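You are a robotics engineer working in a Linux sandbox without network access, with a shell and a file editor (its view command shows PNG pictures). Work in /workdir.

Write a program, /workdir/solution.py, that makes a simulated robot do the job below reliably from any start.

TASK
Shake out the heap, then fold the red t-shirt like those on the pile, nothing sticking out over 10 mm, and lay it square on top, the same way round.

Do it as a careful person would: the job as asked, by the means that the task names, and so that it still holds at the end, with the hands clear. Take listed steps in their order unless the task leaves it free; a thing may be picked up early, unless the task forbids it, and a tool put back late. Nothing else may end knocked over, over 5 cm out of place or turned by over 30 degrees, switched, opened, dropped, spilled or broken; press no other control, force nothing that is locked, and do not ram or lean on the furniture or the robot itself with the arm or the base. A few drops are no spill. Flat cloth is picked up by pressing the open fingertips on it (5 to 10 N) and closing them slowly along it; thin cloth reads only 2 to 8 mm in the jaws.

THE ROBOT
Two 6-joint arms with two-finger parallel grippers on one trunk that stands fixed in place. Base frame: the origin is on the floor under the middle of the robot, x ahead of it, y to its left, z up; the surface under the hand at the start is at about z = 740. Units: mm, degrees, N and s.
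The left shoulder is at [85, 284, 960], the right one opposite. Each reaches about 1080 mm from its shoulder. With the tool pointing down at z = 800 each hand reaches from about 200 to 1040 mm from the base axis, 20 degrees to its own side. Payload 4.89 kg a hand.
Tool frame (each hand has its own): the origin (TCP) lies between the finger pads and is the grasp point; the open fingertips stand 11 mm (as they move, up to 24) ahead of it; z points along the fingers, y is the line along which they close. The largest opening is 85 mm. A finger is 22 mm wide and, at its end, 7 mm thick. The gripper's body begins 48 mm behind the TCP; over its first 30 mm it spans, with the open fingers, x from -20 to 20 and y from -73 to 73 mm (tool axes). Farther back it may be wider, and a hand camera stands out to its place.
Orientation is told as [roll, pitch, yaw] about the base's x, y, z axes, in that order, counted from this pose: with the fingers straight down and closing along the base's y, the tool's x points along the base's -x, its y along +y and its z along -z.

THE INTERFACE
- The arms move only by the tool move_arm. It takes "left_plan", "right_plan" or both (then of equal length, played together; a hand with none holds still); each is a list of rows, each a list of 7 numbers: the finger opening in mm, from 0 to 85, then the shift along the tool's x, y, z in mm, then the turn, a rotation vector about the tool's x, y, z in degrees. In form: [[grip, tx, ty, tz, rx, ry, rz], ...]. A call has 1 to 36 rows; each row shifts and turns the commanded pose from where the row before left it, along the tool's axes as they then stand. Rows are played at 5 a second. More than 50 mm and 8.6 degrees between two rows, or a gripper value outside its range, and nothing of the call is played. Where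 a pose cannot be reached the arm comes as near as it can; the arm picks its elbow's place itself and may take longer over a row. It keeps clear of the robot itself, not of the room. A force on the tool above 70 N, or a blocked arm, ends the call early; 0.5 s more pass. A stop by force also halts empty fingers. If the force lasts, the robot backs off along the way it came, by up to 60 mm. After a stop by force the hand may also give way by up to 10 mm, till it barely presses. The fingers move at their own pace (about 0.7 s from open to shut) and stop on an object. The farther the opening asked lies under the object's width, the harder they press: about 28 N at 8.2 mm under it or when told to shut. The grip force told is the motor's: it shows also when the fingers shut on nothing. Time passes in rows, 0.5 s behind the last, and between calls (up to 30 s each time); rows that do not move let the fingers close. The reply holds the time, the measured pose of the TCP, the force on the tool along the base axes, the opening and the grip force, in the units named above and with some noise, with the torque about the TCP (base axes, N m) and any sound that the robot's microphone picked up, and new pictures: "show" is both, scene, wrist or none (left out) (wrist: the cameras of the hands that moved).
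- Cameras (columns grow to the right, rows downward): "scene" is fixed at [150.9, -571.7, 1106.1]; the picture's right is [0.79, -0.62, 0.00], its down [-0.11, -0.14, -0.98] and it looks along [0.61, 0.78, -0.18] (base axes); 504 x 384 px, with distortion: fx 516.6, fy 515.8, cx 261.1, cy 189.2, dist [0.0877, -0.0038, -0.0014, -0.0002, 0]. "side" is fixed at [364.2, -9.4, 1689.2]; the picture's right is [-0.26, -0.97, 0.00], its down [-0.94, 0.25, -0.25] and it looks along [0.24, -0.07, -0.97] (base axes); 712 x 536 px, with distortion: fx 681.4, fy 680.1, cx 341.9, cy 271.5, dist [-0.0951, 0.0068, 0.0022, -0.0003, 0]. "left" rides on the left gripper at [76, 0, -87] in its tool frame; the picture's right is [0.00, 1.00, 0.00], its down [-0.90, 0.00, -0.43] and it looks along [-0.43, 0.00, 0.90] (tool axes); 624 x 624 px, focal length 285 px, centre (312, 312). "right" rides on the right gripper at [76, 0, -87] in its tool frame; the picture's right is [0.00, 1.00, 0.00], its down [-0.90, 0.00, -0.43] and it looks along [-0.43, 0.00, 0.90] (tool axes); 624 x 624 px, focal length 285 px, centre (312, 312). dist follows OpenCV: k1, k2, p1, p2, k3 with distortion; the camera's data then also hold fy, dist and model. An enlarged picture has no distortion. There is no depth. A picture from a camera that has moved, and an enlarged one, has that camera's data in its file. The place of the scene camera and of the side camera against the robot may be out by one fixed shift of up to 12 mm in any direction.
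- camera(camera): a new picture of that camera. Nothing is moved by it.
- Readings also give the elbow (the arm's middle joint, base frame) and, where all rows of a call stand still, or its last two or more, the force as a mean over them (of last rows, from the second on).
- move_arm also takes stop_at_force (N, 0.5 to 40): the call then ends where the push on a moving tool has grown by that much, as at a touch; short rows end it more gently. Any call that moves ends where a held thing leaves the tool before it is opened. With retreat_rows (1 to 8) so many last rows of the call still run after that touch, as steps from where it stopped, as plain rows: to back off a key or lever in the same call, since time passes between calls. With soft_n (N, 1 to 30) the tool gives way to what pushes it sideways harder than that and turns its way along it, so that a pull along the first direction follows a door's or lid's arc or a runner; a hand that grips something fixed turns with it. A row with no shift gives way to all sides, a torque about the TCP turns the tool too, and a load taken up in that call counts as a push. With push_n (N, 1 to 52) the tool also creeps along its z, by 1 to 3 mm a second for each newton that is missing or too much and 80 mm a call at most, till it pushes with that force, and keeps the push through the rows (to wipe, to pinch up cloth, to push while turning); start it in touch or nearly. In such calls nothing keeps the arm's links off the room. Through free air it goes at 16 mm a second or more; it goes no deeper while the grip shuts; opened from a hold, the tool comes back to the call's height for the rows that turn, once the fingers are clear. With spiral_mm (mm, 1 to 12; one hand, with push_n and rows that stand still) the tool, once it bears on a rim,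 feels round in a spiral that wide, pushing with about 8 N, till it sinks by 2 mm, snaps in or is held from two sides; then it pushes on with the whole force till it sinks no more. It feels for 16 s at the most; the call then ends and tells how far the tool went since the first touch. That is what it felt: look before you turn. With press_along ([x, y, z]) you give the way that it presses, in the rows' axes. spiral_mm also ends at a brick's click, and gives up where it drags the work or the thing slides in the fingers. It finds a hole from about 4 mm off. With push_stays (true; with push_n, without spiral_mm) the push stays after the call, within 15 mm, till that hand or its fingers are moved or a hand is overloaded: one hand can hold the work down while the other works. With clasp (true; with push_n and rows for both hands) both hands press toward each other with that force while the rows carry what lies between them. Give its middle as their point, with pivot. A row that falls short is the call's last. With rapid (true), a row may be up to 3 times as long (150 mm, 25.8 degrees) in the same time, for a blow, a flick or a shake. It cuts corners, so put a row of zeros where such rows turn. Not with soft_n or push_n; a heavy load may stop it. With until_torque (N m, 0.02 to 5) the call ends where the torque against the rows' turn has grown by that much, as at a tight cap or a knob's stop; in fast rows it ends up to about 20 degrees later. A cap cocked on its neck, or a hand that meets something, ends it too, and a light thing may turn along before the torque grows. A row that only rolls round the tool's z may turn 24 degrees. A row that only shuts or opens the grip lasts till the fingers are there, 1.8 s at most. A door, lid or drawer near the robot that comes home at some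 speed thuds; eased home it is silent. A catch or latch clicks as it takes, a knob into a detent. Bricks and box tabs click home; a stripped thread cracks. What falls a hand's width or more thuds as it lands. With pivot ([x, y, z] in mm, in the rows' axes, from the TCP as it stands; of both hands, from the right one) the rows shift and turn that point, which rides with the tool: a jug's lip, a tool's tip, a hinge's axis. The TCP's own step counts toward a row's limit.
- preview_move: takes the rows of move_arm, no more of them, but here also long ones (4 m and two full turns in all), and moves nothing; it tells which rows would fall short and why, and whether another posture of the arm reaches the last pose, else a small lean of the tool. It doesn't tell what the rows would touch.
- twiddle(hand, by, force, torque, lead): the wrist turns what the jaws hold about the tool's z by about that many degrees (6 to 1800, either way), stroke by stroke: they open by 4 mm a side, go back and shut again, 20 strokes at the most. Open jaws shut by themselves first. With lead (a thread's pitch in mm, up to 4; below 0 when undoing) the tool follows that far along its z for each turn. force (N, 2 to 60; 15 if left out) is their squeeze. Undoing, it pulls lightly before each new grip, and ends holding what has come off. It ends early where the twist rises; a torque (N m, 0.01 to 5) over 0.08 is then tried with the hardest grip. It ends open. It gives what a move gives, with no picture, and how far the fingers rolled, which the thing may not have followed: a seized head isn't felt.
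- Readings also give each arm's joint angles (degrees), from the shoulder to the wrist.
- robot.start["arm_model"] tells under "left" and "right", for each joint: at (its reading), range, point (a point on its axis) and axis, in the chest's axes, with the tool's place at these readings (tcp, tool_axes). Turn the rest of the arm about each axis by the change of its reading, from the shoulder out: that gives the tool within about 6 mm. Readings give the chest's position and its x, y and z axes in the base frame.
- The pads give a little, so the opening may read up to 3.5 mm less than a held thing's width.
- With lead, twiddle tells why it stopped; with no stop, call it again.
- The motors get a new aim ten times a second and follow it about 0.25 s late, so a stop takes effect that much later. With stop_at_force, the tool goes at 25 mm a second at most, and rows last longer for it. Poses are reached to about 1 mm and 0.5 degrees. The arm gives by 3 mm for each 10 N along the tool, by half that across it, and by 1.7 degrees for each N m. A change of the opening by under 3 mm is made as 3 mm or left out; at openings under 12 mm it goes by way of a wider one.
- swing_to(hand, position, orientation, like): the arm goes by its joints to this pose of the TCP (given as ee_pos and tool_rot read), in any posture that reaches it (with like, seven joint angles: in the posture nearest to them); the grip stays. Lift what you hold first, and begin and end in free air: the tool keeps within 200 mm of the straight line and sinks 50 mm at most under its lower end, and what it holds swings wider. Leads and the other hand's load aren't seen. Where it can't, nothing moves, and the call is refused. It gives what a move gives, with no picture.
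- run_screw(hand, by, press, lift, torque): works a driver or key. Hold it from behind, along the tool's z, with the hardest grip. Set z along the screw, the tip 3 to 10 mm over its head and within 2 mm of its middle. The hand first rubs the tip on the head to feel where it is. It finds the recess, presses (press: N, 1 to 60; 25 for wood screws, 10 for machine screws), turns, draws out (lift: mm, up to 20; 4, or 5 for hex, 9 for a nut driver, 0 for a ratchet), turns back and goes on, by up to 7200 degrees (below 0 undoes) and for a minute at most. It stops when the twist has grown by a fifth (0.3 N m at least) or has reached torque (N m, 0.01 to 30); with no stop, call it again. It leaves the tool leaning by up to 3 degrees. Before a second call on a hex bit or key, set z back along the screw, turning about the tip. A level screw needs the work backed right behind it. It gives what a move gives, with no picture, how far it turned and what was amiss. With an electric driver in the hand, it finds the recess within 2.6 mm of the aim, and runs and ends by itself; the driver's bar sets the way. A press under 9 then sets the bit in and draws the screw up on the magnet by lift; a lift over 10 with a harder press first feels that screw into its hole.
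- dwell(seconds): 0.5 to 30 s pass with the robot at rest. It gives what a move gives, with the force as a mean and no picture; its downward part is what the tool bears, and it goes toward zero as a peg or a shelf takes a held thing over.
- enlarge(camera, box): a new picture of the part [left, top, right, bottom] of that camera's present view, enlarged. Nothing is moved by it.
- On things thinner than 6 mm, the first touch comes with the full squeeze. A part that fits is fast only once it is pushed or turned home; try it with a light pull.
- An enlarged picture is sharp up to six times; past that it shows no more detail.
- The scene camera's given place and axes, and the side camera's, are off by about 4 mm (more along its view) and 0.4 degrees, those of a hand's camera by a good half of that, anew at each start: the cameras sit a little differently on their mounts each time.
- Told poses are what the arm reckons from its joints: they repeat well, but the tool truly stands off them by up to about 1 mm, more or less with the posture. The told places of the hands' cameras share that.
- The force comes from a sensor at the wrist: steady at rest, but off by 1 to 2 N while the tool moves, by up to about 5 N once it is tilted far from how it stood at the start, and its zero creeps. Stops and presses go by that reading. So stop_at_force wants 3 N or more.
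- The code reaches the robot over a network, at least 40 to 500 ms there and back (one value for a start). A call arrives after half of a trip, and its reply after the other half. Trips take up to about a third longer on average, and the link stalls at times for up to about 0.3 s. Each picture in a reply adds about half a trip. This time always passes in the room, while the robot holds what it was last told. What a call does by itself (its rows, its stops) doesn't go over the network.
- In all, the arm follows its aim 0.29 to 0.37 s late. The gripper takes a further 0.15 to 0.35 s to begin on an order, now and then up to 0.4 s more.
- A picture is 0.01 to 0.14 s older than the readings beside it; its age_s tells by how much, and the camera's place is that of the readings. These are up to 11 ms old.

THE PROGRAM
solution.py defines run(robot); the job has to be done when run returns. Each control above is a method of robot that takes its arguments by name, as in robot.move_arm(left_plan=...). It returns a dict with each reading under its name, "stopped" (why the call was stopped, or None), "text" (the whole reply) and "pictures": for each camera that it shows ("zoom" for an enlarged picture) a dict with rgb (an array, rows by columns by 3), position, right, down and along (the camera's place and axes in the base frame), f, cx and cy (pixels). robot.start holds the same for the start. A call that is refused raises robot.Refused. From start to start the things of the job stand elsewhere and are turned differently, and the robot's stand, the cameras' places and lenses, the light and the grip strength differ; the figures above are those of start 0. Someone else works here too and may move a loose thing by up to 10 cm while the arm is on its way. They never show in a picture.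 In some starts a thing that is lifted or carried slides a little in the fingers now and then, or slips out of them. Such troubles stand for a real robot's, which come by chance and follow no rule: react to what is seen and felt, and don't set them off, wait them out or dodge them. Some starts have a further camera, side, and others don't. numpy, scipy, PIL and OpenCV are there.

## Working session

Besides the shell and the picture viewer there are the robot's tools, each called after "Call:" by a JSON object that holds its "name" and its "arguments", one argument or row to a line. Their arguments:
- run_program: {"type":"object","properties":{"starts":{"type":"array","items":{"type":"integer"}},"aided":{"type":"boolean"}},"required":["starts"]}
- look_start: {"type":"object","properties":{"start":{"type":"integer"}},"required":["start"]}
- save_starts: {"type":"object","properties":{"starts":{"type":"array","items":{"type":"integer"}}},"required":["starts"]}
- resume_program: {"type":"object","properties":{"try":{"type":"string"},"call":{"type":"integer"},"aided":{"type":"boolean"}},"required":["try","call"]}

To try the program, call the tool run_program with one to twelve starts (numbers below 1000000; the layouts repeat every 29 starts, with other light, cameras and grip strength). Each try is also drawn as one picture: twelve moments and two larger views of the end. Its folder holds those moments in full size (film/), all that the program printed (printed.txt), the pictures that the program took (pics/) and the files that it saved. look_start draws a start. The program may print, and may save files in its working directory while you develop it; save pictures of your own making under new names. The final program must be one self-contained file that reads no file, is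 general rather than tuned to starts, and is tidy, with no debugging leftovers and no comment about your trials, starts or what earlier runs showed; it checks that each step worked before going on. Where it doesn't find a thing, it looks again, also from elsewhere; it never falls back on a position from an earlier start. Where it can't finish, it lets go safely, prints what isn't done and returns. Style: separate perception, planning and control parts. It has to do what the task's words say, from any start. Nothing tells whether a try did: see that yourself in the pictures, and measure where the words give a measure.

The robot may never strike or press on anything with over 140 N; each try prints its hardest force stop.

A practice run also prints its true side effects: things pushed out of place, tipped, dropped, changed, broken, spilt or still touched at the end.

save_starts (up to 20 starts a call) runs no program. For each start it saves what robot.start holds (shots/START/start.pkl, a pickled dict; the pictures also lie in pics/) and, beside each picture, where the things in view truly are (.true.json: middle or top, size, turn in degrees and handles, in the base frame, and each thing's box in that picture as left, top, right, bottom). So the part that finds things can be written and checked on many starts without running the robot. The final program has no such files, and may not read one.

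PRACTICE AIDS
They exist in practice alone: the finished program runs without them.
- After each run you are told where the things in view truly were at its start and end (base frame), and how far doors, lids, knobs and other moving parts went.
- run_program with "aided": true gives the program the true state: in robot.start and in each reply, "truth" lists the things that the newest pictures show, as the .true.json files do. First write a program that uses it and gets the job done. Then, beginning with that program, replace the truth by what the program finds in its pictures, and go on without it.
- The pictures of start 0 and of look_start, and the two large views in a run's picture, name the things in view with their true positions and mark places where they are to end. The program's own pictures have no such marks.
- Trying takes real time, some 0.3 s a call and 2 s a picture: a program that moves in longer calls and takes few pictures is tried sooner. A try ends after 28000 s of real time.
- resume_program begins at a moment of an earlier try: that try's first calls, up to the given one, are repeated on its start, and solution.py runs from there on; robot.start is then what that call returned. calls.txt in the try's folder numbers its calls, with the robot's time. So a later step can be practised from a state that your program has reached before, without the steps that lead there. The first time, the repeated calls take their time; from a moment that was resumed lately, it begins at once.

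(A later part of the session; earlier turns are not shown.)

View /workdir/dev/a.png

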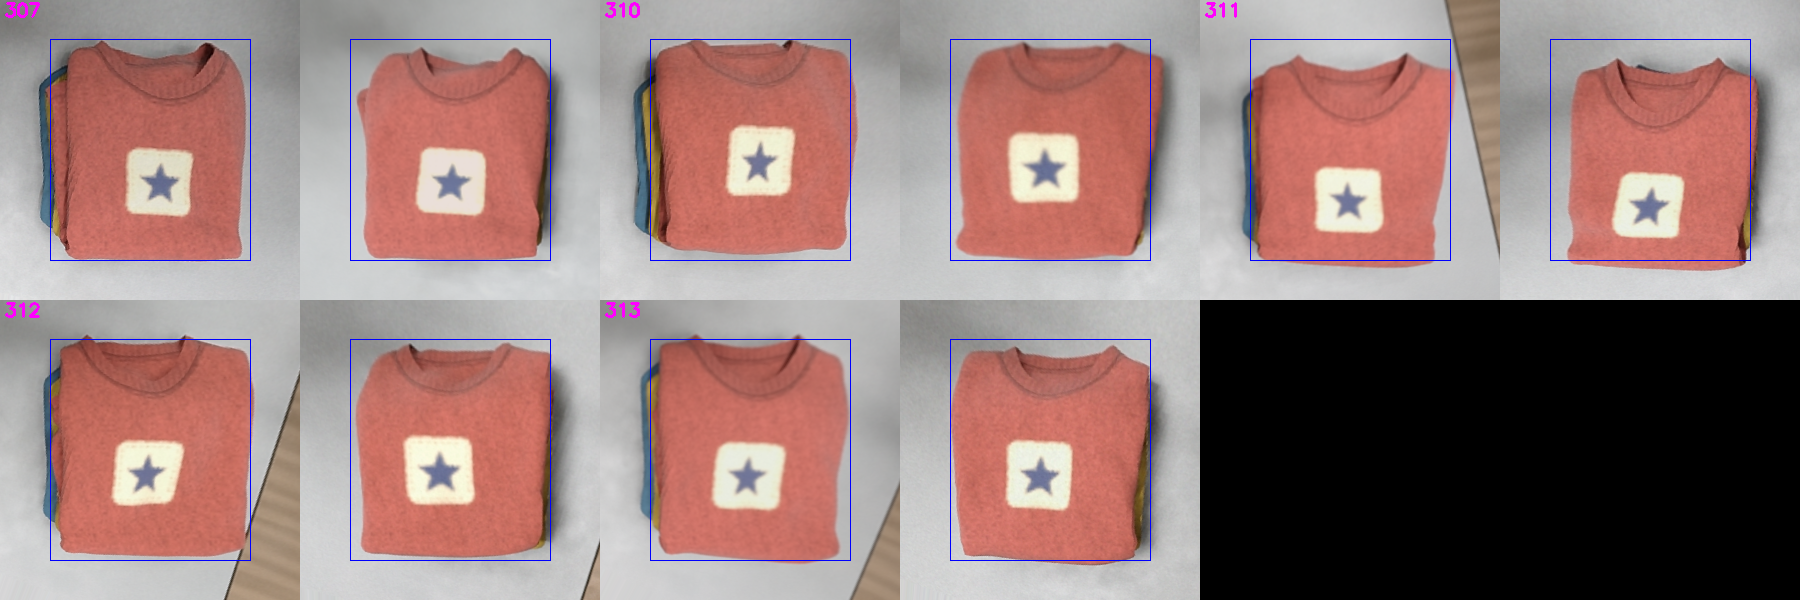

